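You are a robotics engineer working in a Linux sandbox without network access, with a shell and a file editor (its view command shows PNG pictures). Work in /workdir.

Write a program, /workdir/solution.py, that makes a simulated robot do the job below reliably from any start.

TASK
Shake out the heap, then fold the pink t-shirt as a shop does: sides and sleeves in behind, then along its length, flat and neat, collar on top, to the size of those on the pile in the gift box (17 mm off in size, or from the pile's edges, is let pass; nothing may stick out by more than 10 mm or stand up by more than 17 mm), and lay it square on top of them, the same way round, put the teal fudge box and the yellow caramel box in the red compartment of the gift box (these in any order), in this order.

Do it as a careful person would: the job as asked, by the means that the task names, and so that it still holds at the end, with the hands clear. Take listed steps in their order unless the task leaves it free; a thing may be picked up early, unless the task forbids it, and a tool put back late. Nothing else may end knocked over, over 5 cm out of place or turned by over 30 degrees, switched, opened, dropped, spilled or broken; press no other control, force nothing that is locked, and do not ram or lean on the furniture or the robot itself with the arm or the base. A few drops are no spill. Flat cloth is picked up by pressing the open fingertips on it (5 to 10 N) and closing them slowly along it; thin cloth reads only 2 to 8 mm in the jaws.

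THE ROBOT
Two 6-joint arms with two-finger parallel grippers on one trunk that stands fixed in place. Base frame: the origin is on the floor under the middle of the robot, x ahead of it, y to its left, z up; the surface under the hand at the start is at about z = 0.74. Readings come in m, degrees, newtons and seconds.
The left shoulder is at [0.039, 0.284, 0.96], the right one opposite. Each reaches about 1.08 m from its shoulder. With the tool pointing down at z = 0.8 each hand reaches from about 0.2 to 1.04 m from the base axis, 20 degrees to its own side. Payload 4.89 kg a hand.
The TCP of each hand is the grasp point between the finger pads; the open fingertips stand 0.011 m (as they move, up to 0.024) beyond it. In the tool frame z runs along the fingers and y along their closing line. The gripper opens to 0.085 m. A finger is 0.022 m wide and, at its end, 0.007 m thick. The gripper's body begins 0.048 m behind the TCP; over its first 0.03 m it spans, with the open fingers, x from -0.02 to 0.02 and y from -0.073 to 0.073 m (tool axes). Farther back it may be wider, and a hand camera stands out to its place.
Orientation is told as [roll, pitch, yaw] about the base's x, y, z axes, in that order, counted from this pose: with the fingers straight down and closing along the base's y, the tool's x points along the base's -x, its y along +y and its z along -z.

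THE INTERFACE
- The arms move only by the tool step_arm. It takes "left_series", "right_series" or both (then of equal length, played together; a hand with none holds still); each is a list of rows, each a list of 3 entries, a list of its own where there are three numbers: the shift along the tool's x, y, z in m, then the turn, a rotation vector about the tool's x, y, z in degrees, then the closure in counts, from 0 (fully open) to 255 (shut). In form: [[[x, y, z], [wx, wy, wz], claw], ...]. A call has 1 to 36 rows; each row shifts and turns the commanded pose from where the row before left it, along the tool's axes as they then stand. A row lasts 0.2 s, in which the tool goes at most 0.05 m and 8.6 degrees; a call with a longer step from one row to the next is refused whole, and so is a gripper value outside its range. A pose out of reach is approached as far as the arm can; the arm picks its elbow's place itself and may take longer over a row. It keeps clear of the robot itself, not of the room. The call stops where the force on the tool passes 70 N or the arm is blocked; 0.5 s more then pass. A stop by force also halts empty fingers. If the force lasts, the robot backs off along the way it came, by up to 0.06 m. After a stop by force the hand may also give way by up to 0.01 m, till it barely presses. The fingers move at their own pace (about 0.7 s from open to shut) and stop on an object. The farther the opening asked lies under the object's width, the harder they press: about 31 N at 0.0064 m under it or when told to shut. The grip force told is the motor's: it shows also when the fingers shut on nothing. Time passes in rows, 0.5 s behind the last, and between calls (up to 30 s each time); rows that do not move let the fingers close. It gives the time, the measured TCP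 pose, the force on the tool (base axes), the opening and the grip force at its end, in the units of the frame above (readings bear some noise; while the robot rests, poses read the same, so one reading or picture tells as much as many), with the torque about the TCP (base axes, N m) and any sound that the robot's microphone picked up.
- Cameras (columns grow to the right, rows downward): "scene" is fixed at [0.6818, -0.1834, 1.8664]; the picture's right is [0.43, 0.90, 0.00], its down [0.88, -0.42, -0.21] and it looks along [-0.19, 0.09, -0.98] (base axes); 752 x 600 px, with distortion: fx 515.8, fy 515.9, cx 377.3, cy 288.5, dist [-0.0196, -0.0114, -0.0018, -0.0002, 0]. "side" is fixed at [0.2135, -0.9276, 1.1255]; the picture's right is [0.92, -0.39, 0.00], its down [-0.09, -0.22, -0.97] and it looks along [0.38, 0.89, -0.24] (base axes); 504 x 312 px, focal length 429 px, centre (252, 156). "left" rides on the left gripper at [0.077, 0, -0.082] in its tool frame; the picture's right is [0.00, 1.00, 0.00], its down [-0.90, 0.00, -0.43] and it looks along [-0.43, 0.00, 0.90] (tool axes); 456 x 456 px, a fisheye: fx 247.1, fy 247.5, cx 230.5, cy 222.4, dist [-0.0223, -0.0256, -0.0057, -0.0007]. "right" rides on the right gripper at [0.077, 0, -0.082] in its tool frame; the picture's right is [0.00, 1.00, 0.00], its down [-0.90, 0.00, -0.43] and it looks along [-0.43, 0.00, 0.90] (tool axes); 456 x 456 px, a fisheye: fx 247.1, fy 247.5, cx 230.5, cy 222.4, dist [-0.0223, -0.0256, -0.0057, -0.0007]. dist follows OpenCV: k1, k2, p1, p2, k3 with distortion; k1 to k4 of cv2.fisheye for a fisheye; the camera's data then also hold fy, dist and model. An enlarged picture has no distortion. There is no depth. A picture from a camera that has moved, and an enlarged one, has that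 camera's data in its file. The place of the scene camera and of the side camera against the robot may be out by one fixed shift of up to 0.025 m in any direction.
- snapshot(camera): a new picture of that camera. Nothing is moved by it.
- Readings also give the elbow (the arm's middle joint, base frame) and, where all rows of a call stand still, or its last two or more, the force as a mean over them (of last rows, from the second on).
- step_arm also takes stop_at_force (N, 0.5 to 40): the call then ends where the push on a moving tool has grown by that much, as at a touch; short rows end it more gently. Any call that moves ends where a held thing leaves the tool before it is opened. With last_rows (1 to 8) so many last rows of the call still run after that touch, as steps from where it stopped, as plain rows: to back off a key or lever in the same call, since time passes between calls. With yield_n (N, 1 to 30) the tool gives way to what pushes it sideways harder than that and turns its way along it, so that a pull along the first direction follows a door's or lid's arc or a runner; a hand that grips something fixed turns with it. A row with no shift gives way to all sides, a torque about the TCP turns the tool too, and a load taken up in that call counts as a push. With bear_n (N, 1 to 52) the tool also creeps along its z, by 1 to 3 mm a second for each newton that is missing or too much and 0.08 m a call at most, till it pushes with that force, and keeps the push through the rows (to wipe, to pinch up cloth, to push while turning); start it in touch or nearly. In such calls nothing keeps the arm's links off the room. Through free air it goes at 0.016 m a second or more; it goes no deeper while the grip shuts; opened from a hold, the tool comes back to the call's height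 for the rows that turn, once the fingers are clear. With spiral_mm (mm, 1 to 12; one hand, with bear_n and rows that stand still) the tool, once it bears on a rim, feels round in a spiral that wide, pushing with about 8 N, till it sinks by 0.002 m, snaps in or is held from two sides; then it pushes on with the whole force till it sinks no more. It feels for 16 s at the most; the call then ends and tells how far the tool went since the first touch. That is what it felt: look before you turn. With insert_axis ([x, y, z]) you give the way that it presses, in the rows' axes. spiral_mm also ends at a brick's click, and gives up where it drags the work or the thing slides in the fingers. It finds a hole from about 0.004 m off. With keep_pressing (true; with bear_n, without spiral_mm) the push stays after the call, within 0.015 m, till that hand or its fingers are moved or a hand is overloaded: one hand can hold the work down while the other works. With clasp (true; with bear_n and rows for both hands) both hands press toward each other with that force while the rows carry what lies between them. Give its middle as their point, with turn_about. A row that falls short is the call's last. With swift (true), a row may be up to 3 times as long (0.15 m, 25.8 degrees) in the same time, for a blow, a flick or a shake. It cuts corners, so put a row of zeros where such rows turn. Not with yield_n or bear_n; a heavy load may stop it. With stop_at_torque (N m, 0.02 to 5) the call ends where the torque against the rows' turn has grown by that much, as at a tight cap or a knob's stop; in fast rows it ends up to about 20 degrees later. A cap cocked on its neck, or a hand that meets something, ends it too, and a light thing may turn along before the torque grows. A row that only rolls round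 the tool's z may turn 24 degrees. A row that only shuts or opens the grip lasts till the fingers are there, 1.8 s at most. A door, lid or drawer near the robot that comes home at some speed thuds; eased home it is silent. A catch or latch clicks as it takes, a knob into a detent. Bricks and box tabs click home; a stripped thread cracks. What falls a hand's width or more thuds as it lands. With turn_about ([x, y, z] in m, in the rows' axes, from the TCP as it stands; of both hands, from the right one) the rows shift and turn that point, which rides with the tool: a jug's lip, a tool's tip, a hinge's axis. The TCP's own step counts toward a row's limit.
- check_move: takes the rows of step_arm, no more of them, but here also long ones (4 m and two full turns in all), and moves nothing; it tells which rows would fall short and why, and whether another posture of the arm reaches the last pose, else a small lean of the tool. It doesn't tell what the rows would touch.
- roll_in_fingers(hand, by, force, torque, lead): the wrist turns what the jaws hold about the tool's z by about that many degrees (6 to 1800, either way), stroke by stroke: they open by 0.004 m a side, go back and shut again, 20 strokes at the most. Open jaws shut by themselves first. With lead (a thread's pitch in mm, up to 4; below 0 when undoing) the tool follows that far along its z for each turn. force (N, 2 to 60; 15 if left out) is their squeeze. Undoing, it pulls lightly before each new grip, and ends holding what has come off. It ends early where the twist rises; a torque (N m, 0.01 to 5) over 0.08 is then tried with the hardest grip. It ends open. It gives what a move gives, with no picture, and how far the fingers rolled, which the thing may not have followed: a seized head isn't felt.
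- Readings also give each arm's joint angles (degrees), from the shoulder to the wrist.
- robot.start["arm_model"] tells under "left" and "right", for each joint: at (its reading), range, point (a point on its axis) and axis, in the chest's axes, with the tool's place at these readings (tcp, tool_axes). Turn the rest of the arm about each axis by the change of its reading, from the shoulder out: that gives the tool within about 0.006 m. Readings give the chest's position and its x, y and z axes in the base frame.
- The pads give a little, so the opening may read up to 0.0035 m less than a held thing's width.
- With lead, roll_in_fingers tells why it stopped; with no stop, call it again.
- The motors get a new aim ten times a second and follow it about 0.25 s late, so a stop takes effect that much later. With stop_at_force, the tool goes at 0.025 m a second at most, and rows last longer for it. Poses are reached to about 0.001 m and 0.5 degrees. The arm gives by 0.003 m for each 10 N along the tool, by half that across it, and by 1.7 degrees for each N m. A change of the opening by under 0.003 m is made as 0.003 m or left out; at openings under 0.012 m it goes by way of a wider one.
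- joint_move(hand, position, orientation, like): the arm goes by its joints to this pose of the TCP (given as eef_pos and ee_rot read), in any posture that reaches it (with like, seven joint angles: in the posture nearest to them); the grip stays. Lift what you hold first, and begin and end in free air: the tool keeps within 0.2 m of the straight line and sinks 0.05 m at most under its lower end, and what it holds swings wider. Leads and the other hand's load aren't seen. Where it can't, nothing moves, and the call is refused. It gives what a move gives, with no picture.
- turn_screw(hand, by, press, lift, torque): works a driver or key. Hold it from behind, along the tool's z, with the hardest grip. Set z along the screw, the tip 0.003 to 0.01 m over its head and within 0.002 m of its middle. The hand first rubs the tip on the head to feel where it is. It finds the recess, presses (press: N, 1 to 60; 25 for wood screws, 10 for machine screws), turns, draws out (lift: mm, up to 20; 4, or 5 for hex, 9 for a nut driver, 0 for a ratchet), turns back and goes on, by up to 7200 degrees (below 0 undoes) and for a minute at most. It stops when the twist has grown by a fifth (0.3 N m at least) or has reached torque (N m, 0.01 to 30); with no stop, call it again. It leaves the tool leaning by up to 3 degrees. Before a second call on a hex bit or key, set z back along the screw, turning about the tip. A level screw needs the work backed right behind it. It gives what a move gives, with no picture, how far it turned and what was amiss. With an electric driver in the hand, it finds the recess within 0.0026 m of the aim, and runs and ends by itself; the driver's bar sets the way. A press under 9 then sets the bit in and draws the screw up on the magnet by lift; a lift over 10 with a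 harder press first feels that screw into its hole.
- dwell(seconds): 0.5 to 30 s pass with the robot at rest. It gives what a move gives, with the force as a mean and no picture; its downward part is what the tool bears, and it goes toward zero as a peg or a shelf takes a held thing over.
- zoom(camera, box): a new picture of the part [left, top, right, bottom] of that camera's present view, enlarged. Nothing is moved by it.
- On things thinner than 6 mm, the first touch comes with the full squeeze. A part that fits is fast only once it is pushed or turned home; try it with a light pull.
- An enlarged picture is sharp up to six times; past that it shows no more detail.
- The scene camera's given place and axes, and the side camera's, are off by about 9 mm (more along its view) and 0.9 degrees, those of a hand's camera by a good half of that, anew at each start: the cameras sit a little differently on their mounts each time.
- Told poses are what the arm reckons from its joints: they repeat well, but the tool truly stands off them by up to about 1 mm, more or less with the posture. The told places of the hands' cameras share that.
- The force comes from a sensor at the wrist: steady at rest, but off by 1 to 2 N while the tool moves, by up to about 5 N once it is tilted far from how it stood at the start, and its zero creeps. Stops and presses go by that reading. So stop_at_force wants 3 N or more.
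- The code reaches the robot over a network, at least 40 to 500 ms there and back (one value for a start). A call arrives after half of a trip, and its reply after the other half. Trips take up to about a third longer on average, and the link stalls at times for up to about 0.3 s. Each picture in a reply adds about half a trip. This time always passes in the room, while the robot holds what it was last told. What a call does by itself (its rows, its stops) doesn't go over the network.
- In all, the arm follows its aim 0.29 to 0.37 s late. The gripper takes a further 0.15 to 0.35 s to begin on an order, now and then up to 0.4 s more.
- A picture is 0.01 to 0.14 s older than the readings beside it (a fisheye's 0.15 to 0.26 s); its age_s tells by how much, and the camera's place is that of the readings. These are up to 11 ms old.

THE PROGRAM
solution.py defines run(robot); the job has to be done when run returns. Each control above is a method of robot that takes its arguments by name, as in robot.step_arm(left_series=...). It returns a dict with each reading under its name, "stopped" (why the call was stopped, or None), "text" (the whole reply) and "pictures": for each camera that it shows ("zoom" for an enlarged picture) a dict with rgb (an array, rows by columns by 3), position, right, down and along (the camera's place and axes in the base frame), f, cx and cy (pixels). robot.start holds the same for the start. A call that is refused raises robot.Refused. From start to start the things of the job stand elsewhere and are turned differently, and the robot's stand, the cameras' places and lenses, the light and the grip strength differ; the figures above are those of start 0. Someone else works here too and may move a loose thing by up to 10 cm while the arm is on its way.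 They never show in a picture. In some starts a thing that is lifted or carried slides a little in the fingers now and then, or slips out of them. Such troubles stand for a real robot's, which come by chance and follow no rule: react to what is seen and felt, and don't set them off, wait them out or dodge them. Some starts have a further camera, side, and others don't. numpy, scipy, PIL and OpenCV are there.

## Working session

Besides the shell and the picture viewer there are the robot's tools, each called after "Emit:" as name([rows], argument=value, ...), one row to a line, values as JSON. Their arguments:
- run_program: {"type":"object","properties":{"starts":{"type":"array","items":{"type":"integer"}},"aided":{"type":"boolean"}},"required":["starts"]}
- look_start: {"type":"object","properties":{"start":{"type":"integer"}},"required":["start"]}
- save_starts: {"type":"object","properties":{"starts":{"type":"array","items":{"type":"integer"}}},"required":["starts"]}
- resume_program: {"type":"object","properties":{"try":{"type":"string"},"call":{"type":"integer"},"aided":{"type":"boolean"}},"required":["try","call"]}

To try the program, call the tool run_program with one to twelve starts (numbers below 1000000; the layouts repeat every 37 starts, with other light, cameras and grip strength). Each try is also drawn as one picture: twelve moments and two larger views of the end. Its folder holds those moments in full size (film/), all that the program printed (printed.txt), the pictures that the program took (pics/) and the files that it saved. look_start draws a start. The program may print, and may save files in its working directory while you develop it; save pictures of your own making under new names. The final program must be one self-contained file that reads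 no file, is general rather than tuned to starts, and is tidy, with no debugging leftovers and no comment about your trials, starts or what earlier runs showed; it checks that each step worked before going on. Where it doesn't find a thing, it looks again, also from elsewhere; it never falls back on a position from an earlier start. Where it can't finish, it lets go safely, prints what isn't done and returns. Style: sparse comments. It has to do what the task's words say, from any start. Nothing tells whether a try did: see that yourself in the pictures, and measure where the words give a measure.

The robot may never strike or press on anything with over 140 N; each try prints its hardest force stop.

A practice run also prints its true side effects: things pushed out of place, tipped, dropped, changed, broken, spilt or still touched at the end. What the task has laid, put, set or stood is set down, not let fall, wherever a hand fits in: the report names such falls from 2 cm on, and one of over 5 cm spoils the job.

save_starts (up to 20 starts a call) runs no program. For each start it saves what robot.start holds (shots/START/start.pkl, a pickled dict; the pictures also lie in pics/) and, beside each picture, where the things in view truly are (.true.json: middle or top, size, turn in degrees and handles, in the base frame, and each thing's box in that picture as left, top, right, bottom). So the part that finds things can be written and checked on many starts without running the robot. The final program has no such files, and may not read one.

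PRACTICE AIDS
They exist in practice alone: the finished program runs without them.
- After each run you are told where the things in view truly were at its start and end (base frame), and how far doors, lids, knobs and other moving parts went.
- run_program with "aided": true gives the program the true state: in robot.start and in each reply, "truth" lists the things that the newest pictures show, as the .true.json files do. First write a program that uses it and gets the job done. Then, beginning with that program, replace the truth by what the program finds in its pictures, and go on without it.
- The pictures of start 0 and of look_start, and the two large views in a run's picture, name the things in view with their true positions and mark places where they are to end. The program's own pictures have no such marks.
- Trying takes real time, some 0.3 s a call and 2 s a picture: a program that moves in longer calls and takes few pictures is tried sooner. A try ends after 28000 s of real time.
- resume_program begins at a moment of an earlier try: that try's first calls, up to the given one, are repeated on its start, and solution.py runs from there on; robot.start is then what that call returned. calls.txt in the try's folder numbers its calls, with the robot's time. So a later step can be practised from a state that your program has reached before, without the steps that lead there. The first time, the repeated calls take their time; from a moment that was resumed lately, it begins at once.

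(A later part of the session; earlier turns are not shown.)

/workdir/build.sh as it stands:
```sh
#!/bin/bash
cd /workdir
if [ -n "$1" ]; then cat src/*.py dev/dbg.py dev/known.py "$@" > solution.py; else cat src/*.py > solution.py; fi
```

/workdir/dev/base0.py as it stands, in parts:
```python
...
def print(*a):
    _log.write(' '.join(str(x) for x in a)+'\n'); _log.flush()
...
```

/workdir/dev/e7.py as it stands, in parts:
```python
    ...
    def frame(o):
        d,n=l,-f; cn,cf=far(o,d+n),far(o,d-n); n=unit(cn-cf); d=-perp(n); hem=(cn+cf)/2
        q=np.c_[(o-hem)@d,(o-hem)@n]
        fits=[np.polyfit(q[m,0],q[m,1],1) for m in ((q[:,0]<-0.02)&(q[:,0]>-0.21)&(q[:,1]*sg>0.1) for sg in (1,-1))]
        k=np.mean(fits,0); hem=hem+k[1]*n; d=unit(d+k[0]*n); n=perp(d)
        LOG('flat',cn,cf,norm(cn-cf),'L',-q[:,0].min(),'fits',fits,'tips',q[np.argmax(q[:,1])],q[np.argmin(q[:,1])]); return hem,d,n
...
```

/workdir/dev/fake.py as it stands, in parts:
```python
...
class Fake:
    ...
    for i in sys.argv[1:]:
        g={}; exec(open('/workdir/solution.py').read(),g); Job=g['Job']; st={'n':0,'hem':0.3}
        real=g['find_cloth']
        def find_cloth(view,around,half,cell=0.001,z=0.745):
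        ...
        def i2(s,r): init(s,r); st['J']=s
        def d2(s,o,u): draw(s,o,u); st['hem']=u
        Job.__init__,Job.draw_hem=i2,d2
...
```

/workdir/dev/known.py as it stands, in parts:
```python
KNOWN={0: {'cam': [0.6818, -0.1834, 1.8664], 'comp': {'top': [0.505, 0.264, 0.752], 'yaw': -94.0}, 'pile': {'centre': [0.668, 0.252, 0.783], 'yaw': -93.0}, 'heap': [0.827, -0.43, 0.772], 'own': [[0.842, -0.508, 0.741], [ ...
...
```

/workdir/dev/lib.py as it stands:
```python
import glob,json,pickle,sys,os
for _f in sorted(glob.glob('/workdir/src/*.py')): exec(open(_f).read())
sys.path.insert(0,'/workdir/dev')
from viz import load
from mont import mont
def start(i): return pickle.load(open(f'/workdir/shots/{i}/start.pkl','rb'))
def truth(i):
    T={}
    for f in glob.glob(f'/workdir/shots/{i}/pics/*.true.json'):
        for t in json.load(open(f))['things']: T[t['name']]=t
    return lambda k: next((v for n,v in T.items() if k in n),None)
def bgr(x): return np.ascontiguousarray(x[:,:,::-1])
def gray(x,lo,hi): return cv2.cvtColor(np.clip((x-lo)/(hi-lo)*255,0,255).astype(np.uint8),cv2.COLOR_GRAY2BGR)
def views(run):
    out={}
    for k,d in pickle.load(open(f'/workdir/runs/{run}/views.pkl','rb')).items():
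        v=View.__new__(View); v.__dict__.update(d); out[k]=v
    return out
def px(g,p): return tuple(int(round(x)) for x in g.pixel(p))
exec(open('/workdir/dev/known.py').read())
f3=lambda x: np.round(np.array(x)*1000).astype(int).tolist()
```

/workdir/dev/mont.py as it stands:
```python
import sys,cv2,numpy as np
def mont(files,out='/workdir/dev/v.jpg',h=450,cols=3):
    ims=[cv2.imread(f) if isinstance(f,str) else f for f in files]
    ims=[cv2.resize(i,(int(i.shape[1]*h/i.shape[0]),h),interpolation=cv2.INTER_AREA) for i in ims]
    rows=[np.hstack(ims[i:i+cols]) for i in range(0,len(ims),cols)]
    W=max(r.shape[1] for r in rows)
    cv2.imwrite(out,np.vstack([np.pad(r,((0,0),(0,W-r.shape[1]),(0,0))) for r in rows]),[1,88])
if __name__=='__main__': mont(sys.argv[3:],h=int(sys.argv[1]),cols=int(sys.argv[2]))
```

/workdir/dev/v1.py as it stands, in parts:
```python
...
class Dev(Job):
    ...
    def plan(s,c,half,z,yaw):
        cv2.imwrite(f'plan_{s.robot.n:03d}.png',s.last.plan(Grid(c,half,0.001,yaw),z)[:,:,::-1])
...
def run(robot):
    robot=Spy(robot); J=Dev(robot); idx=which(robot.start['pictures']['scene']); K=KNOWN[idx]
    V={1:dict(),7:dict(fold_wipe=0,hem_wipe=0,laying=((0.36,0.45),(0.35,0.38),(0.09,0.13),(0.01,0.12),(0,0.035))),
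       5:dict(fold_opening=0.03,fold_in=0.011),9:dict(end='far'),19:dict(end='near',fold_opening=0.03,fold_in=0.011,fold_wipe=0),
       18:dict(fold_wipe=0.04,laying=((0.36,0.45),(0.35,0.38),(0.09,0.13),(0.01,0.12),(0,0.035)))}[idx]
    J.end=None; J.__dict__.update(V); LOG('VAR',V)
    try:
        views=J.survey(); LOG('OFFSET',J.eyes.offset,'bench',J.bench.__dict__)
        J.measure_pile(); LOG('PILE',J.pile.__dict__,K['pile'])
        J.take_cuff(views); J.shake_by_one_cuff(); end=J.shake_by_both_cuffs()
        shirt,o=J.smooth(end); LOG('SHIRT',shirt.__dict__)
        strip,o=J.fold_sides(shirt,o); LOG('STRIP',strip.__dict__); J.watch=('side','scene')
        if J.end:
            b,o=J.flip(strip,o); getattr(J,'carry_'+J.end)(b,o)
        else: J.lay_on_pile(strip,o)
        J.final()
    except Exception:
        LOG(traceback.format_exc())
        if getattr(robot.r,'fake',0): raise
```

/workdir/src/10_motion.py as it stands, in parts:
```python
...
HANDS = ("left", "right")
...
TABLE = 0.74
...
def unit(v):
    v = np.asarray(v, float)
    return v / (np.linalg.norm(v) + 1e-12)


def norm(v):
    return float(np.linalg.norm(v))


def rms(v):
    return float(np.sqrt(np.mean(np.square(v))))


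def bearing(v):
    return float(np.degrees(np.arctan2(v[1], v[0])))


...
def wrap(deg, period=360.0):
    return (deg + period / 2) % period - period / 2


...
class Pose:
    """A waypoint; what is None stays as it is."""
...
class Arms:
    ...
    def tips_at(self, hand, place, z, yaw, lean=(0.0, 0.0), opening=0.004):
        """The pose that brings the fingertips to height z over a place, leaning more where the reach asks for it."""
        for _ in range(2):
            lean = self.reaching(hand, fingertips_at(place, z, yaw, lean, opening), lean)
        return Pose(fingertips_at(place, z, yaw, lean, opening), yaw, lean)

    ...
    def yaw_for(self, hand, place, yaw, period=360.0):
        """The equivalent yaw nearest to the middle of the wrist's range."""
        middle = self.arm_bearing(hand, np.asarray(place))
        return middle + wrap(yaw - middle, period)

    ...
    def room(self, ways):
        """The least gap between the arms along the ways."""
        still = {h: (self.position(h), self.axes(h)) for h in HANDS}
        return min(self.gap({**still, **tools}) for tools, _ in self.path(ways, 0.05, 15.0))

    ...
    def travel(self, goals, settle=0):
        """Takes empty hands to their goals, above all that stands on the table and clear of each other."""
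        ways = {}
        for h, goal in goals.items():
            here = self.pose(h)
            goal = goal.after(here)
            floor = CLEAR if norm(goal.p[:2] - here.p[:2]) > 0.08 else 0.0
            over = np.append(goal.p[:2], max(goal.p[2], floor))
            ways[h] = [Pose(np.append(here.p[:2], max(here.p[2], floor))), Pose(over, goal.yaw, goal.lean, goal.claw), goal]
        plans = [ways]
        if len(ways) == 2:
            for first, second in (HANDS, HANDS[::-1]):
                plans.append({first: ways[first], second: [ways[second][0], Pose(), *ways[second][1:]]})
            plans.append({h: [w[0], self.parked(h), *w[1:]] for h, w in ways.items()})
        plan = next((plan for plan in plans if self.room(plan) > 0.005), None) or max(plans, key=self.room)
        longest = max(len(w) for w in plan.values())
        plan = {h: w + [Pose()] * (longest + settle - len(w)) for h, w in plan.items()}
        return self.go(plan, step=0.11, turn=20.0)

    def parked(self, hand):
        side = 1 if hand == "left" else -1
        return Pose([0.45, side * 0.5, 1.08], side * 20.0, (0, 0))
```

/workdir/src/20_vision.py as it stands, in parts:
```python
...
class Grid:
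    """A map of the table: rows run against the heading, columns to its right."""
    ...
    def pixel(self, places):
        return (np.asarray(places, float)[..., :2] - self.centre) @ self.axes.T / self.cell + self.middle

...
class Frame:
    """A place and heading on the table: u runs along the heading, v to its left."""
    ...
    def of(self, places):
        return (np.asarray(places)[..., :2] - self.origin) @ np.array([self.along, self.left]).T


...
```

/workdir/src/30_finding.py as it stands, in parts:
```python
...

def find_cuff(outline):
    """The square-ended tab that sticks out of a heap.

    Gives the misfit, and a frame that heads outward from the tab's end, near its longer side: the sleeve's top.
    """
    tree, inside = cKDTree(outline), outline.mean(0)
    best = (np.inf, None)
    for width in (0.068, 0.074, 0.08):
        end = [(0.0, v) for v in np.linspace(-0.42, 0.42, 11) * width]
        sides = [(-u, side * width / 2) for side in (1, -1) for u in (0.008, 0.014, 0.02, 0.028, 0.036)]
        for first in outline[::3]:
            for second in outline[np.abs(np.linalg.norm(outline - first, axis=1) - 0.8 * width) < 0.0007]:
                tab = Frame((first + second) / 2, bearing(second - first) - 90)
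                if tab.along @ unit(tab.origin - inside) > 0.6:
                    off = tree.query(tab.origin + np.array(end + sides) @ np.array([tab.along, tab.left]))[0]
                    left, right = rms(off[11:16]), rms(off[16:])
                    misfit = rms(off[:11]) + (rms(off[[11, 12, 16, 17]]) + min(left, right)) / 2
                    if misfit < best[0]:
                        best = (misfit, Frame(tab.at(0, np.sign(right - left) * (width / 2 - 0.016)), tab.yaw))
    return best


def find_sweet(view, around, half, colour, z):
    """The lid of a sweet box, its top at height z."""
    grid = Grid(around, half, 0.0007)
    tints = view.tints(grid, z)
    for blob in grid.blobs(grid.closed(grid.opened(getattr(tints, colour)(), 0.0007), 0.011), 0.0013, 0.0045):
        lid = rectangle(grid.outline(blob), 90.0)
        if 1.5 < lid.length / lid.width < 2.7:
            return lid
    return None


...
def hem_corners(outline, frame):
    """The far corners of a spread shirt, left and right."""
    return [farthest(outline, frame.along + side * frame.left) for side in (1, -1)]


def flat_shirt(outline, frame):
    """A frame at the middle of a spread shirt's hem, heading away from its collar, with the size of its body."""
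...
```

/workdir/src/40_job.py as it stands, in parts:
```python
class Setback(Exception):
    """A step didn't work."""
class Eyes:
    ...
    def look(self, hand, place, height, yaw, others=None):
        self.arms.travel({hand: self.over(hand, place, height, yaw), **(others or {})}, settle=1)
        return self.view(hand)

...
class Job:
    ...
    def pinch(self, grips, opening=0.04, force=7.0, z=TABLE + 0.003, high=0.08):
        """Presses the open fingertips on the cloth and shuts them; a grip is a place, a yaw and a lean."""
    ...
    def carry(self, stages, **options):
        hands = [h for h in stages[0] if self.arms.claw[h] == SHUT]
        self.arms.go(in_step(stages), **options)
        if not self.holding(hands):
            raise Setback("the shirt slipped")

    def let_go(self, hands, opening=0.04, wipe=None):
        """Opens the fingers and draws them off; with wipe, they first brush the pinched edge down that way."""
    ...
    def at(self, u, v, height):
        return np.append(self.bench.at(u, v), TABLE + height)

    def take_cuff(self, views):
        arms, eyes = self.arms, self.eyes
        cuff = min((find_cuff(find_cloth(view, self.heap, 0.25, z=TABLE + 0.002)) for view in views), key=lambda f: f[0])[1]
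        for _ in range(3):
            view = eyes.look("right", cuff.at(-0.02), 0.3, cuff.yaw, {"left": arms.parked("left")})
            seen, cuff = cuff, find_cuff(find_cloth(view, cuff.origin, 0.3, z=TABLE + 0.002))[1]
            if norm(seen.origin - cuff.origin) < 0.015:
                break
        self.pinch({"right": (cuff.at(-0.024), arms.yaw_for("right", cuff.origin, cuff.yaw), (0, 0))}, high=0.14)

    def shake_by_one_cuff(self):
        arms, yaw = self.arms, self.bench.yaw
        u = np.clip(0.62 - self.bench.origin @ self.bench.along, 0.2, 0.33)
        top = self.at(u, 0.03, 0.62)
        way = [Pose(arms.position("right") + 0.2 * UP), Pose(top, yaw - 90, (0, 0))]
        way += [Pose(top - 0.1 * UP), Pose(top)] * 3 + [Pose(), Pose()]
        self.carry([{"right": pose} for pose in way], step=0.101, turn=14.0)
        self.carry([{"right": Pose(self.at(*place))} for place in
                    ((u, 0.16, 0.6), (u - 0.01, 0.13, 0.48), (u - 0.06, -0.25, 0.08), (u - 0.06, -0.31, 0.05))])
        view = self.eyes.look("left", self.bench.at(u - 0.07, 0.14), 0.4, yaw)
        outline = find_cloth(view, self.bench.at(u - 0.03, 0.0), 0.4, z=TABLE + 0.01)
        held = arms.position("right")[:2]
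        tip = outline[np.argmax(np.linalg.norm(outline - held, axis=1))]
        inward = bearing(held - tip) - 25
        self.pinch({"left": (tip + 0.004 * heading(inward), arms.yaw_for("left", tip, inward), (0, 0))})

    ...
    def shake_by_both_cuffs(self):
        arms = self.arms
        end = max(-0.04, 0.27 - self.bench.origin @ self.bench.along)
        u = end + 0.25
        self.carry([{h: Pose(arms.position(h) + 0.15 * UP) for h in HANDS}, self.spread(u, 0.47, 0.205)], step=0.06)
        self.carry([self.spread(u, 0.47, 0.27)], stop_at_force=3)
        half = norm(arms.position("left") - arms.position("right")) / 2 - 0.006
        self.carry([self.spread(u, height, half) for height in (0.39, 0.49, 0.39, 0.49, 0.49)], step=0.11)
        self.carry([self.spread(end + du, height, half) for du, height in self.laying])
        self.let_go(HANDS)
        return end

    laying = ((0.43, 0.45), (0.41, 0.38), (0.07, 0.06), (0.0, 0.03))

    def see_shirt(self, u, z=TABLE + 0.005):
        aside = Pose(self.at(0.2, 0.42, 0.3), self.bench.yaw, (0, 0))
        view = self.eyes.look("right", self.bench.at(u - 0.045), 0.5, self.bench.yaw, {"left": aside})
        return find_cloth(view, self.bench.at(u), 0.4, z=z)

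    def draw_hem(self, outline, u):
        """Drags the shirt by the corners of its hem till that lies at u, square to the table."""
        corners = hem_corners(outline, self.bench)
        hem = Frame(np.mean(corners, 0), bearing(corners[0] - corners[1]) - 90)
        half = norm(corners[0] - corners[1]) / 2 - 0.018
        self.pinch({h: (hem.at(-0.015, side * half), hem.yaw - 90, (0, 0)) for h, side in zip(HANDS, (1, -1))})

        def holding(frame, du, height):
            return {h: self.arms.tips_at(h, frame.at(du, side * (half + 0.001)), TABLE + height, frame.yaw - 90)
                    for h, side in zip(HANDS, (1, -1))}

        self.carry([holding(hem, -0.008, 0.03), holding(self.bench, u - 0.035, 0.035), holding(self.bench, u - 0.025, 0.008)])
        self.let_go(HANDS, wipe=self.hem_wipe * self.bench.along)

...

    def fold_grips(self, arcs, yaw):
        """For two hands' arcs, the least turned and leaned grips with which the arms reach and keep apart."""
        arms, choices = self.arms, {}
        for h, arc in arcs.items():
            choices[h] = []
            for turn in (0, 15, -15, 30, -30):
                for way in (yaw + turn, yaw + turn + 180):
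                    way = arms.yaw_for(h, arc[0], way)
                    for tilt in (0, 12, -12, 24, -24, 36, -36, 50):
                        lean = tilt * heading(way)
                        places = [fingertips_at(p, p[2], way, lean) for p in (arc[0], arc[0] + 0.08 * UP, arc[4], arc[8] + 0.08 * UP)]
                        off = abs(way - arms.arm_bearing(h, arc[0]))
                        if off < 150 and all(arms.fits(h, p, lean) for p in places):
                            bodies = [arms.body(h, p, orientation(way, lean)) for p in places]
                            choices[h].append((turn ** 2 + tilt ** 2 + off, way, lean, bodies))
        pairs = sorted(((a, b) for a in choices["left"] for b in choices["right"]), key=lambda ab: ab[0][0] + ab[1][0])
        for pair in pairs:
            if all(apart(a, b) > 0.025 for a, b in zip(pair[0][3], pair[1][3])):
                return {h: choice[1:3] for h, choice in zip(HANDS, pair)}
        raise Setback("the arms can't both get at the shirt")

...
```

```bash
cd /workdir && python3 - <<'E'
s=open('src/30_finding.py').read()
a=s.index('def find_cuff'); b=s.index('def find_sweet')
s=s[:a]+'''def find_cuff(view, around):
    """The square-ended, stitched tab that sticks out of a heap.

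    Gives a score, and a frame that heads outward from the tab's end, near its longer side: the sleeve's top.
    """
    outline = find_cloth(view, around, 0.28, z=TABLE + 0.002)
    if outline is None:
        return -np.inf, None
    grid = Grid(around, 0.28, 0.001)
    shade = np.log(cv2.GaussianBlur(view.plan(grid, TABLE + 0.002).astype(np.float32).sum(-1), (0, 0), 0.8) + 10)
    tree, inside = cKDTree(outline), outline.mean(0)
    rim = np.array([(0.0, v) for v in np.linspace(-0.031, 0.031, 11)]
                   + [(-u, side * 0.039) for side in (1, -1) for u in (0.008, 0.014, 0.02, 0.028, 0.036)])
    band = np.mgrid[-0.02:-0.0025:0.001, -0.03:0.031:0.002][..., None]
    best = (-np.inf, None)
    for first in outline[::3]:
        for second in outline[np.abs(np.linalg.norm(outline - first, axis=1) - 0.06) < 0.0007]:
            tab = Frame((first + second) / 2, bearing(second - first) - 90)
            if tab.along @ unit(tab.origin - inside) > 0.6:
                off = tree.query(tab.at(rim[:, :1], rim[:, 1:]))[0]
                left, right = rms(off[11:16]), rms(off[16:])
                misfit = 0.5 * rms(off[:11]) + 0.6 * rms(off[[11, 12, 16, 17]]) + min(left, right)
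                across = cv2.remap(shade, grid.pixel(tab.at(*band)).astype(np.float32), None, cv2.INTER_LINEAR)
                across = ndimage.uniform_filter1d(across, 5, axis=1)
                stitch = np.percentile((np.minimum(across[:-8], across[8:]) - across[4:-4]).max(0), 20)
                score = 80 * min(stitch, 0.1) - 1000 * misfit
                if score > best[0]:
                    best = (score, Frame(tab.at(0, np.sign(right - left) * 0.023), tab.yaw))
    return best


'''+s[b:]
open('src/30_finding.py','w').write(s)

s=open('src/40_job.py').read()
a=s.index('    def take_cuff'); b=s.index('    def shake_by_one_cuff')
s=s[:a]+'''    def take_cuff(self, views):
        arms, eyes = self.arms, self.eyes
        cuff = max((find_cuff(view, self.heap) for view in views), key=lambda found: found[0])[1]
        for _ in range(3):
            view = eyes.look("right", cuff.at(-0.06), 0.34, cuff.yaw, {"left": arms.parked("left")})
            seen, cuff = cuff, find_cuff(view, cuff.at(-0.08))[1]
            if norm(seen.origin - cuff.origin) < 0.015:
                break
        self.pinch({"right": (cuff.at(-0.024), arms.yaw_for("right", cuff.origin, cuff.yaw), (0, 0))}, high=0.14)

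'''+s[b:]
s=s.replace('''        end = max(-0.04, 0.27 - self.bench.origin @ self.bench.along)
        u = end + 0.25
''','''        end = max(0.06, 0.32 - self.bench.origin @ self.bench.along)
        u = end + 0.18
''')
s=s.replace("laying = ((0.43, 0.45), (0.41, 0.38), (0.07, 0.06), (0.0, 0.03))","laying = ((0.4, 0.42), (0.38, 0.36), (0.06, 0.06), (0.0, 0.03))")
a=s.index('    def draw_hem'); b=s.index('    def fold_grips')
s=s[:a]+'''    def draw_hem(self, outline, way):
        """Leads the shirt by the corners of its hem through places along the bench, and leaves it square to the table."""
        corners = hem_corners(outline, self.bench)
        hem = Frame(np.mean(corners, 0), bearing(corners[0] - corners[1]) - 90)
        half = norm(corners[0] - corners[1]) / 2 - 0.018
        if not 0.12 < half < 0.15:
            raise Setback("the hem doesn't lie open")
        self.pinch({h: (hem.at(-0.015, side * half), hem.yaw - 90, (0, 0)) for h, side in zip(HANDS, (1, -1))})

        def holding(frame, u, height):
            return {h: self.arms.tips_at(h, frame.at(u, side * (half + 0.001)), TABLE + height, frame.yaw - 90)
                    for h, side in zip(HANDS, (1, -1))}

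        self.carry([holding(hem, -0.02, 0.04)] + [holding(self.bench, *place) for place in way])
        self.let_go(HANDS, wipe=self.hem_wipe * self.bench.along)

    hem_wipe, hang = 0.03, 0.43

    def smooth(self, fold):
        outline = self.see_shirt(fold + 0.15)
        if self.hang:
            near = max(-0.02, 0.29 - self.bench.origin @ self.bench.along)
            way = [(fold + 0.1, 0.2), (fold + 0.06, self.hang - 0.04), (near, self.hang), (near, self.hang), (near + 0.03, 0.37),
                   (near + 0.41, 0.035), (near + 0.45, 0.008)]
        else:
            way = [(fold + 0.08, 0.2), (fold - 0.04, 0.27), (fold - 0.04, 0.27), (fold + 0.27, 0.035), (fold + 0.49, 0.035), (fold + 0.5, 0.008)]
        self.draw_hem(outline, way)
        outline = self.see_shirt(way[-1][0] - 0.19)
        shirt = flat_shirt(outline, self.bench)
        if shirt is None or shirt.length < 1.28 * shirt.width:
            raise Setback("the shirt doesn't lie flat")
        return shirt, outline

'''+s[b:]
open('src/40_job.py','w').write(s)

s=open('dev/v1.py').read()
a=s.index("    V={1:"); b=s.index("    J.end=None")
s=s[:a]+'''    V={1:dict(),7:dict(fold_wipe=0,hem_wipe=0),
       11:dict(fold_opening=0.03,fold_in=0.011,hang=0),9:dict(end='far'),19:dict(end='near',hang=0,fold_opening=0.03,fold_in=0.011,fold_wipe=0),
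       18:dict(fold_wipe=0.04)}[idx]
'''+s[b:]
s=s.replace("if getattr(robot.r,'fake',0): raise","if type(robot.r).__name__=='Fake': raise")
open('dev/v1.py','w').write(s)
s=open('dev/fake.py').read()
s=s.replace("st['hem']=u","st['hem']=u[-1][0]+0.02").replace("st={'n':0,'hem':0.3}","st={'n':0,'hem':0.36}")
open('dev/fake.py','w').write(s)
E
./build.sh dev/v1.py; python3 dev/fake.py 1 7 11 9 19 18 | sed 's/np.float64//g; s/array//g' | sed -E 's/([0-9]\.[0-9]{3})[0-9]+/\1/g'| cut -c1-600
cat > /tmp/t15.py <<'E'
exec(open('/workdir/dev/lib.py').read())
for i in (1,5,7,9,18,19):
    V=views(f'014_start{i}'); ks=list(V); K=KNOWN[i]; cA,cB=np.array(K['own'][2][:2]),np.array(K['own'][3][:2]); ab=bearing(cA-cB); F=Frame(cA,ab-158.3+180); t=time.time()
    print(i,[(round(s,1),f3(F.of(c.origin)),round(wrap(c.yaw-F.yaw))) for s,c in (find_cuff(V[ks[k]],K['heap']) for k in (1,3,5,7))],time.time()-t)
E
python3 /tmp/t15.py | sed 's/np.float..//g'
```

```text
1 time 149 ["GRIPS {'left': ((-0.137), ([ 0., -0.])), 'right': ((-0.137), ([ 0., -0.]))}", 'gap 0.008', "GRIPS {'left': ((-0.137), ([ 0., -0.])), 'right': ((-0.137), ([-11.999 ,   0.028]))}", 'gap 0.0']
7 time 150 ["GRIPS {'left': ((-0.388), ([ 0., -0.])), 'right': ((-0.388), ([ 0., -0.]))}", 'gap 0.01', "GRIPS {'left': ((-0.388), ([ 0., -0.])), 'right': ((-0.388), ([-11.999,   0.081]))}", 'gap 0.012']
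11 time 151 ["GRIPS {'left': ((0.021), ([1.199e+01, 4.605e-03])), 'right': ((0.021), ([0., 0.]))}", 'gap 0.018', "GRIPS {'left': ((0.021), ([2.399e+01, 9.211e-03])), 'right': ((0.021), ([1.199e+01, 4.605e-03]))}"]
9 time 164 ["GRIPS {'left': ((-0.526), ([ 0., -0.])), 'right': ((-0.526), ([ 0., -0.]))}", 'gap 0.016', "GRIPS {'left': ((-0.526), ([ 0., -0.])), 'right': ((-0.526), ([-11.999 ,   0.110]))}", 'gap -0.003']
19 time 164 ["GRIPS {'left': ((0.848), ([0., 0.])), 'right': ((0.848), ([0., 0.]))}", "GRIPS {'left': ((0.848), ([23.997,  0.355])), 'right': ((0.848), ([11.998,  0.177]))}", 'gap 0.015']
18 time 150 ["GRIPS {'left': ((-0.197), ([ 0., -0.])), 'right': ((-0.197), ([ 0., -0.]))}", 'gap 0.014', "GRIPS {'left': ((-0.197), ([ 0., -0.])), 'right': ((-0.197), ([-11.999,   0.041]))}", 'gap 0.004']
1 [((-0.6), [21, -3], -6), ((1.6), [18, -1], -3), ((1.7), [18, -3], -3), (0.2, [13, -2], 0)] 1.0746474266052246
5 [((3.4), [18, -6], -3), (4.5, [14, 0], -3), (3.6, [14, 0], -3), (1.2, [11, 3], 1)] 1.0400831699371338
7 [((0.1), [19, -7], -7), ((2.5), [17, 1], -2), (3.0, [16, 1], -3), (1.0, [13, 3], 0)] 1.0530097484588623
9 [((-1.2), [14, -11], -8), ((1.0), [16, -2], -3), ((1.1), [16, -1], -4), ((0.7), [14, 3], 0)] 1.004103183746338
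18 [((0.9), [15, -1], -2), ((2.0), [18, 2], -3), (2.7, [18, 2], -2), (0.6, [13, 1], 1)] 1.004728078842163
19 [((3.6), [22, -4], -4), (3.2, [17, 3], -2), (2.6, [17, 1], -2), (0.5, [13, 4], 1)] 1.1173741817474365
```

```bash
cd /workdir && python3 - <<'E'
s=open('src/10_motion.py').read()
a=s.index("        plans = [ways]"); b=s.index("        longest = max(len(w)")
s=s[:a]+'''        plans = [ways]
        if len(ways) == 2:
            for first, second in (HANDS, HANDS[::-1]):
                rise, *rest = ways[second]
                aside = self.parked(second)
                halfway = Pose((aside.p + rest[0].p) / 2, rest[0].yaw, rest[0].lean)
                plans += [{first: ways[first], second: [rise, wait, Pose(), *rest]} for wait in (Pose(), halfway, aside)]
            plans.append({h: [w[0], self.parked(h), *w[1:]] for h, w in ways.items()})
        plan = next((plan for plan in plans if self.room(plan) > 0.015), None) or max(plans, key=self.room)
'''+s[b:]
open('src/10_motion.py','w').write(s)
E
./build.sh dev/v1.py; time python3 dev/fake.py 1 7 11 9 19 18 | sed 's/np.float64//g; s/array//g' | sed -E 's/([0-9]\.[0-9]{3})[0-9]+/\1/g; s/"GRIPS[^"]*"//g'| cut -c1-600
```

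```text
1 time 151 [, , 'gap 0.011']
7 time 151 [, , 'gap 0.016']
11 time 150 [, ]
9 time 164 [, 'gap 0.016', , 'gap 0.01']
19 time 164 [, , 'gap 0.015']
18 time 152 [, , 'gap 0.012']
real	0m28.922s
user	0m27.356s
sys	0m1.955s
```

Emit:
run_program(starts=[1,7,11,9,19,18], aided=true)

```text
start 1: the program ran to its end; ended at 156 s after 88 calls; force stops 0; side effects: none; picture: runs/015_start1/film.png
truly, at the start (base frame, m): pink t-shirt middle [0.726, -0.335, 0.772], its own corners (two of the hem, then the upper outer ends) [[0.715, -0.414, 0.741], [0.722, -0.341, 0.741], [0.833, -0.307, 0.741], [0.64, -0.373, 0.741]], the middle of its top edge [0.766, -0.258, 0.745], 21% lying open; teal fudge box middle [0.318, 0.33, 0.76], turned -87.0 degrees; red compartment of the gift box top [0.399, 0.274, 0.752], turned -87.0 degrees; yellow caramel box middle [0.324, 0.21, 0.76], turned -87.0 degrees; folded white t-shirt middle [0.562, 0.281, 0.783], turned -87.0 degrees; folded red t-shirt middle [0.571, 0.285, 0.762], turned -87.0 degrees; brown gift box middle [0.535, 0.281, 0.762], turned -87.0 degrees; present board middle [0.503, 0.279, 0.744], turned -87.0 degrees
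truly, at the end (base frame, m): pink t-shirt middle [0.555, 0.28, 0.808], its own corners (two of the hem, then the upper outer ends) [[0.669, 0.311, 0.805], [0.658, 0.218, 0.809], [0.563, 0.223, 0.809], [0.516, 0.336, 0.803]], the middle of its top edge [0.661, 0.296, 0.813], 27% lying open; teal fudge box middle [0.318, 0.33, 0.76], turned -87.0 degrees; red compartment of the gift box top [0.399, 0.274, 0.752], turned -87.0 degrees; yellow caramel box middle [0.324, 0.21, 0.76], turned -87.0 degrees; folded white t-shirt middle [0.562, 0.281, 0.783], turned -87.0 degrees; folded red t-shirt middle [0.571, 0.285, 0.762], turned -87.0 degrees; brown gift box middle [0.535, 0.281, 0.762], turned -87.0 degrees; present board middle [0.503, 0.279, 0.744], turned -87.0 degrees

start 7: the program ran to its end; ended at 142 s after 88 calls; force stops 0; side effects: none; picture: runs/015_start7/film.png
truly, at the start (base frame, m): pink t-shirt middle [0.742, -0.312, 0.772], its own corners (two of the hem, then the upper outer ends) [[0.726, -0.389, 0.741], [0.737, -0.317, 0.741], [0.85, -0.29, 0.741], [0.653, -0.345, 0.741]], the middle of its top edge [0.785, -0.237, 0.745], 21% lying open; teal fudge box middle [0.383, 0.39, 0.76], turned -93.0 degrees; red compartment of the gift box top [0.459, 0.327, 0.752], turned -93.0 degrees; yellow caramel box middle [0.378, 0.27, 0.76], turned -93.0 degrees; folded white t-shirt middle [0.622, 0.318, 0.783], turned -92.0 degrees; folded red t-shirt middle [0.628, 0.317, 0.762], turned -93.0 degrees; brown gift box middle [0.595, 0.321, 0.762], turned -93.0 degrees; present board middle [0.562, 0.322, 0.744], turned -93.0 degrees
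truly, at the end (base frame, m): pink t-shirt middle [0.643, 0.326, 0.808], its own corners (two of the hem, then the upper outer ends) [[0.77, 0.344, 0.783], [0.746, 0.312, 0.794], [0.621, 0.243, 0.801], [0.627, 0.377, 0.803]], the middle of its top edge [0.723, 0.299, 0.826], 24% lying open; teal fudge box middle [0.383, 0.39, 0.76], turned -93.0 degrees; red compartment of the gift box top [0.459, 0.327, 0.752], turned -93.0 degrees; yellow caramel box middle [0.378, 0.27, 0.76], turned -93.0 degrees; folded white t-shirt middle [0.622, 0.318, 0.783], turned -92.0 degrees; folded red t-shirt middle [0.628, 0.317, 0.762], turned -93.0 degrees; brown gift box middle [0.595, 0.321, 0.762], turned -93.0 degrees; present board middle [0.562, 0.322, 0.744], turned -93.0 degrees

start 11: the program ran to its end; ended at 157 s after 88 calls; force stops 0; side effects: none; picture: runs/015_start11/film.png
truly, at the start (base frame, m): pink t-shirt middle [0.659, -0.303, 0.772], its own corners (two of the hem, then the upper outer ends) [[0.642, -0.38, 0.741], [0.654, -0.308, 0.741], [0.767, -0.282, 0.741], [0.57, -0.334, 0.741]], the middle of its top edge [0.704, -0.228, 0.745], 21% lying open; teal fudge box middle [0.317, 0.307, 0.76], turned -86.0 degrees; red compartment of the gift box top [0.399, 0.253, 0.752], turned -86.0 degrees; yellow caramel box middle [0.325, 0.188, 0.76], turned -86.0 degrees; folded white t-shirt middle [0.562, 0.262, 0.783], turned -86.0 degrees; folded red t-shirt middle [0.57, 0.266, 0.762], turned -87.0 degrees; brown gift box middle [0.535, 0.262, 0.762], turned -86.0 degrees; present board middle [0.502, 0.26, 0.744], turned -86.0 degrees
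truly, at the end (base frame, m): pink t-shirt middle [0.572, 0.268, 0.809], its own corners (two of the hem, then the upper outer ends) [[0.674, 0.315, 0.794], [0.687, 0.249, 0.812], [0.577, 0.192, 0.811], [0.532, 0.317, 0.808]], the middle of its top edge [0.658, 0.277, 0.82], 25% lying open; teal fudge box middle [0.317, 0.307, 0.76], turned -86.0 degrees; red compartment of the gift box top [0.399, 0.253, 0.752], turned -86.0 degrees; yellow caramel box middle [0.325, 0.188, 0.76], turned -86.0 degrees; folded white t-shirt middle [0.562, 0.262, 0.783], turned -86.0 degrees; folded red t-shirt middle [0.57, 0.266, 0.762], turned -87.0 degrees; brown gift box middle [0.535, 0.262, 0.762], turned -86.0 degrees; present board middle [0.502, 0.26, 0.744], turned -86.0 degrees

start 9: the program ran to its end; ended at 180 s after 96 calls; force stops 0; side effects: none; picture: runs/015_start9/film.png
truly, at the start (base frame, m): pink t-shirt middle [0.735, -0.347, 0.772], its own corners (two of the hem, then the upper outer ends) [[0.708, -0.422, 0.741], [0.729, -0.352, 0.741], [0.845, -0.339, 0.741], [0.642, -0.368, 0.741]], the middle of its top edge [0.788, -0.278, 0.745], 21% lying open; teal fudge box middle [0.382, 0.319, 0.76], turned -93.0 degrees; red compartment of the gift box top [0.457, 0.255, 0.752], turned -93.0 degrees; yellow caramel box middle [0.364, 0.178, 0.76], turned 16.0 degrees; folded white t-shirt middle [0.62, 0.245, 0.783], turned -93.0 degrees; folded red t-shirt middle [0.626, 0.243, 0.762], turned -93.0 degrees; brown gift box middle [0.593, 0.247, 0.762], turned -93.0 degrees; present board middle [0.561, 0.249, 0.744], turned -93.0 degrees
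truly, at the end (base frame, m): pink t-shirt middle [0.623, 0.253, 0.808], its own corners (two of the hem, then the upper outer ends) [[0.717, 0.26, 0.801], [0.709, 0.198, 0.806], [0.609, 0.208, 0.814], [0.61, 0.332, 0.803]], the middle of its top edge [0.72, 0.247, 0.796], 25% lying open; teal fudge box middle [0.382, 0.319, 0.76], turned -93.0 degrees; red compartment of the gift box top [0.457, 0.255, 0.752], turned -93.0 degrees; yellow caramel box middle [0.364, 0.178, 0.76], turned 16.0 degrees; folded white t-shirt middle [0.62, 0.245, 0.783], turned -93.0 degrees; folded red t-shirt middle [0.626, 0.243, 0.762], turned -93.0 degrees; brown gift box middle [0.593, 0.247, 0.762], turned -93.0 degrees; present board middle [0.561, 0.249, 0.744], turned -93.0 degrees

start 19: the program ran to its end; ended at 76 s after 41 calls; force stops 0; side effects: none; picture: runs/015_start19/film.png
truly, at the start (base frame, m): pink t-shirt middle [0.718, -0.335, 0.772], its own corners (two of the hem, then the upper outer ends) [[0.749, -0.408, 0.741], [0.717, -0.343, 0.741], [0.794, -0.256, 0.741], [0.664, -0.413, 0.741]], the middle of its top edge [0.711, -0.249, 0.745], 21% lying open; teal fudge box middle [0.331, 0.388, 0.76], turned -96.0 degrees; red compartment of the gift box top [0.403, 0.321, 0.752], turned -96.0 degrees; yellow caramel box middle [0.318, 0.269, 0.76], turned -96.0 degrees; folded white t-shirt middle [0.565, 0.303, 0.783], turned -95.0 degrees; folded red t-shirt middle [0.57, 0.298, 0.762], turned -96.0 degrees; brown gift box middle [0.538, 0.307, 0.762], turned -96.0 degrees; present board middle [0.505, 0.31, 0.744], turned -96.0 degrees
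truly, at the end (base frame, m): pink t-shirt middle [0.695, -0.113, 0.746], its own corners (two of the hem, then the upper outer ends) [[0.519, 0.107, 0.748], [0.675, -0.1, 0.742], [0.681, -0.353, 0.743], [0.836, 0.066, 0.741]], the middle of its top edge [0.838, -0.193, 0.742], 72% lying open; teal fudge box middle [0.331, 0.388, 0.76], turned -96.0 degrees; red compartment of the gift box top [0.403, 0.321, 0.752], turned -96.0 degrees; yellow caramel box middle [0.318, 0.269, 0.76], turned -96.0 degrees; folded white t-shirt middle [0.565, 0.303, 0.783], turned -95.0 degrees; brown gift box middle [0.538, 0.307, 0.762], turned -96.0 degrees; folded red t-shirt middle [0.57, 0.298, 0.762], turned -96.0 degrees; present board middle [0.505, 0.31, 0.744], turned -96.0 degrees

start 18: the program ran to its end; ended at 159 s after 88 calls; force stops 0; side effects: none; picture: runs/015_start18/film.png
truly, at the start (base frame, m): pink t-shirt middle [0.756, -0.368, 0.772], its own corners (two of the hem, then the upper outer ends) [[0.774, -0.445, 0.741], [0.754, -0.375, 0.741], [0.845, -0.302, 0.741], [0.69, -0.435, 0.741]], the middle of its top edge [0.764, -0.281, 0.745], 20% lying open; teal fudge box middle [0.376, 0.347, 0.76], turned -94.0 degrees; red compartment of the gift box top [0.45, 0.282, 0.752], turned -94.0 degrees; yellow caramel box middle [0.367, 0.228, 0.76], turned -94.0 degrees; folded white t-shirt middle [0.612, 0.269, 0.783], turned -94.0 degrees; folded red t-shirt middle [0.618, 0.266, 0.762], turned -95.0 degrees; brown gift box middle [0.585, 0.272, 0.762], turned -94.0 degrees; present board middle [0.553, 0.274, 0.744], turned -94.0 degrees
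truly, at the end (base frame, m): pink t-shirt middle [0.628, 0.272, 0.808], its own corners (two of the hem, then the upper outer ends) [[0.727, 0.27, 0.797], [0.744, 0.236, 0.808], [0.618, 0.226, 0.811], [0.615, 0.348, 0.802]], the middle of its top edge [0.708, 0.266, 0.825], 25% lying open; teal fudge box middle [0.376, 0.347, 0.76], turned -94.0 degrees; red compartment of the gift box top [0.45, 0.282, 0.752], turned -94.0 degrees; yellow caramel box middle [0.367, 0.228, 0.76], turned -94.0 degrees; folded white t-shirt middle [0.612, 0.269, 0.783], turned -94.0 degrees; folded red t-shirt middle [0.618, 0.266, 0.762], turned -95.0 degrees; brown gift box middle [0.585, 0.272, 0.762], turned -94.0 degrees; present board middle [0.553, 0.274, 0.744], turned -94.0 degrees
```

```bash
cd /workdir; for i in 1 7 11 9 18 19; do echo == $i; grep -E "SHIRT|STRIP|BUNDLE|>|Setback|^\{" runs/015_start$i/log.txt | grep -v "changed by as much" | sed -E "s/np.float64//g; s/([0-9]\.[0-9]{3})[0-9]+/\1/g; s/, 'along.*//; s/'corners.*'top_z/top_z/; s/'own_c.*//" | cut -c1-200; done; python3 dev/mont.py 380 5 $(for i in 1 7 11 18; do ls runs/015_start$i/plan_*; done)
```

```text
== 1
SHIRT {'origin': array([ 0.768  , -0.141]), 'yaw': (-0.236), 'length': (0.443), 'width': (0.327)
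STRIP {'origin': array([ 0.548 , -0.141]), 'yaw': (-0.597), 'length': (0.444), 'width': (0.185)
{'name': 'pink t-shirt', 'centre': [0.555, 0.28, 0.808], top_z': 0.842, 
== 7
SHIRT {'origin': array([ 0.765 , -0.083]), 'yaw': (-0.424), 'length': (0.428), 'width': (0.322)
STRIP {'origin': array([ 0.563, -0.085 ]), 'yaw': (-2.589), 'length': (0.435), 'width': (0.175)
{'name': 'pink t-shirt', 'centre': [0.643, 0.326, 0.808], top_z': 0.838, 
== 11
SHIRT {'origin': array([ 0.846, -0.167 ]), 'yaw': (0.359), 'length': (0.423), 'width': (0.322)
STRIP {'origin': array([ 0.648, -0.173]), 'yaw': (0.940), 'length': (0.438), 'width': (0.179)
{'name': 'pink t-shirt', 'centre': [0.572, 0.268, 0.809], top_z': 0.839, 
== 9
SHIRT {'origin': array([ 0.764, -0.157]), 'yaw': (-1.564), 'length': (0.427), 'width': (0.321)
STRIP {'origin': array([ 0.563 , -0.155]), 'yaw': (-2.828), 'length': (0.438), 'width': (0.177)
BUNDLE {'origin': array([ 0.669, -0.159]), 'yaw': (-2.459), 'length': (0.219), 'width': (0.176)
{'name': 'pink t-shirt', 'centre': [0.623, 0.253, 0.808], top_z': 0.828, 
== 18
SHIRT {'origin': array([ 0.760 , -0.125]), 'yaw': (-0.031), 'length': (0.431), 'width': (0.320)
STRIP {'origin': array([ 0.556, -0.123]), 'yaw': (0.572), 'length': (0.439), 'width': (0.177)
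{'name': 'pink t-shirt', 'centre': [0.628, 0.272, 0.808], top_z': 0.838, 
== 19
    shirt,o=J.smooth(end); LOG('SHIRT',shirt.__dict__)
    raise Setback("the shirt doesn't lie flat")
<run_path>.Setback: the shirt doesn't lie flat
```

View /workdir/dev/v.jpg

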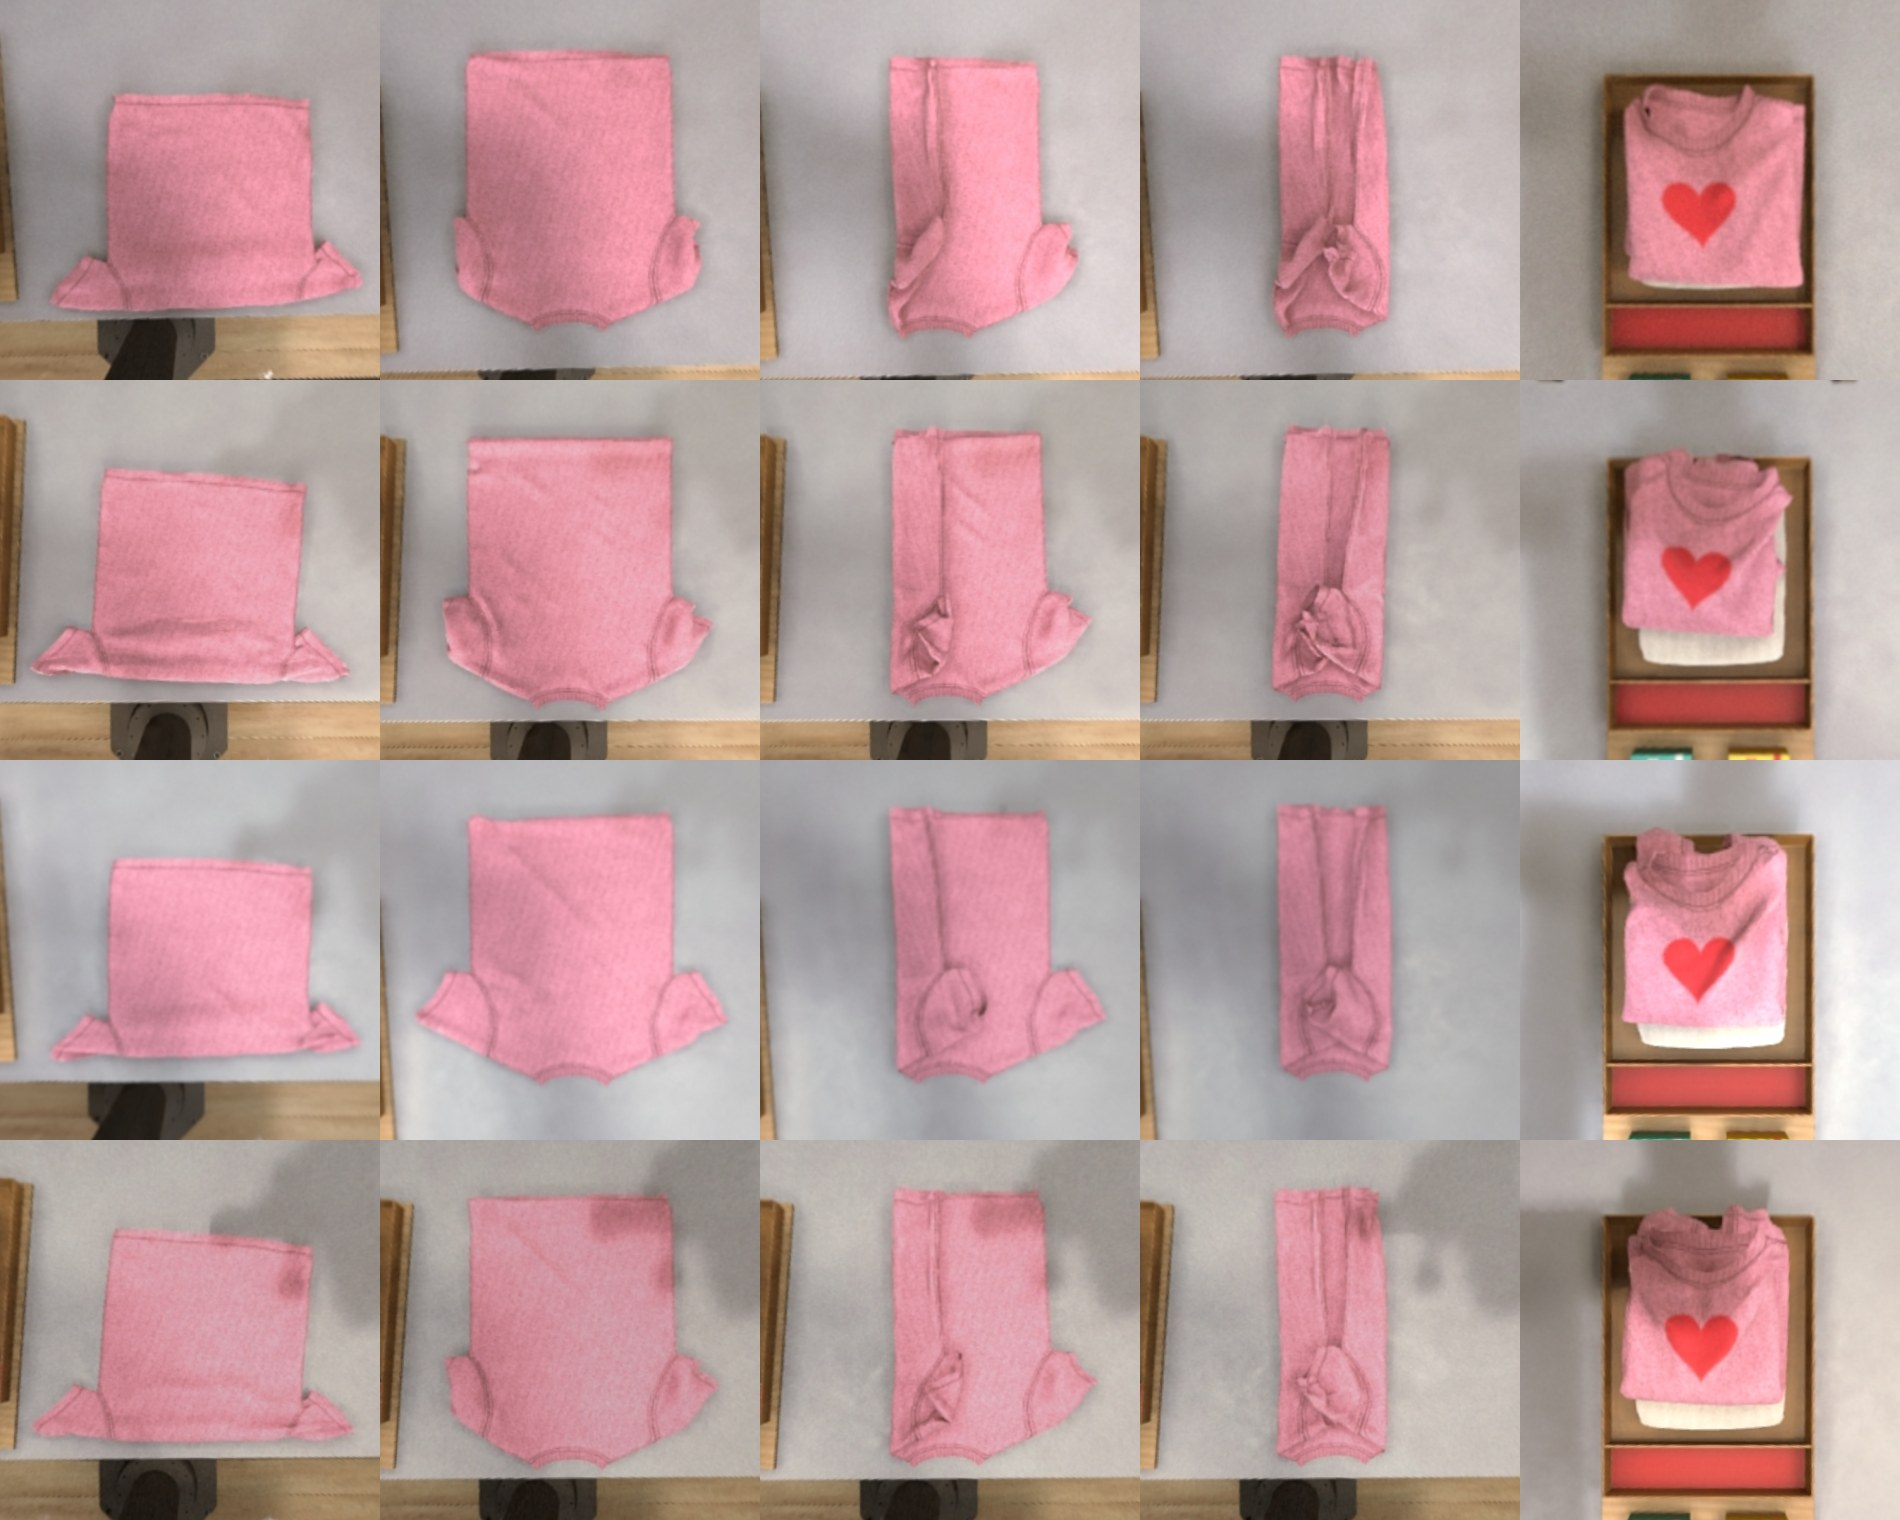

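```bash
cd /workdir && python3 - <<'E'
exec(open('/workdir/dev/lib.py').read())
ims=[cv2.imread(f) for f in sorted(glob.glob('runs/015_start9/plan_*'))[3:]+sorted(glob.glob('runs/015_start19/plan_*'))]
for i in (1,7,11,18,9):
    V=views(f'015_start{i}'); ks=list(V); K=KNOWN[i]; P=Frame(K['pile']['centre'],K['pile']['yaw']+90); g=Grid(P.origin,0.16,0.0008,P.yaw)
    im=bgr(V[ks[-2]].plan(g,0.815)); cv2.polylines(im,[np.array([px(g,P.at(a*0.1145,b*0.0945)) for a,b in ((1,1),(1,-1),(-1,-1),(-1,1))])],True,(255,0,0),1); ims.append(im)
for i in (1,7,11,18,9): ims.append(cv2.imread(f'runs/015_start{i}/low.png')[60:330,90:360])
mont(ims,h=390,cols=5)
E
```

```text
(no output)
```

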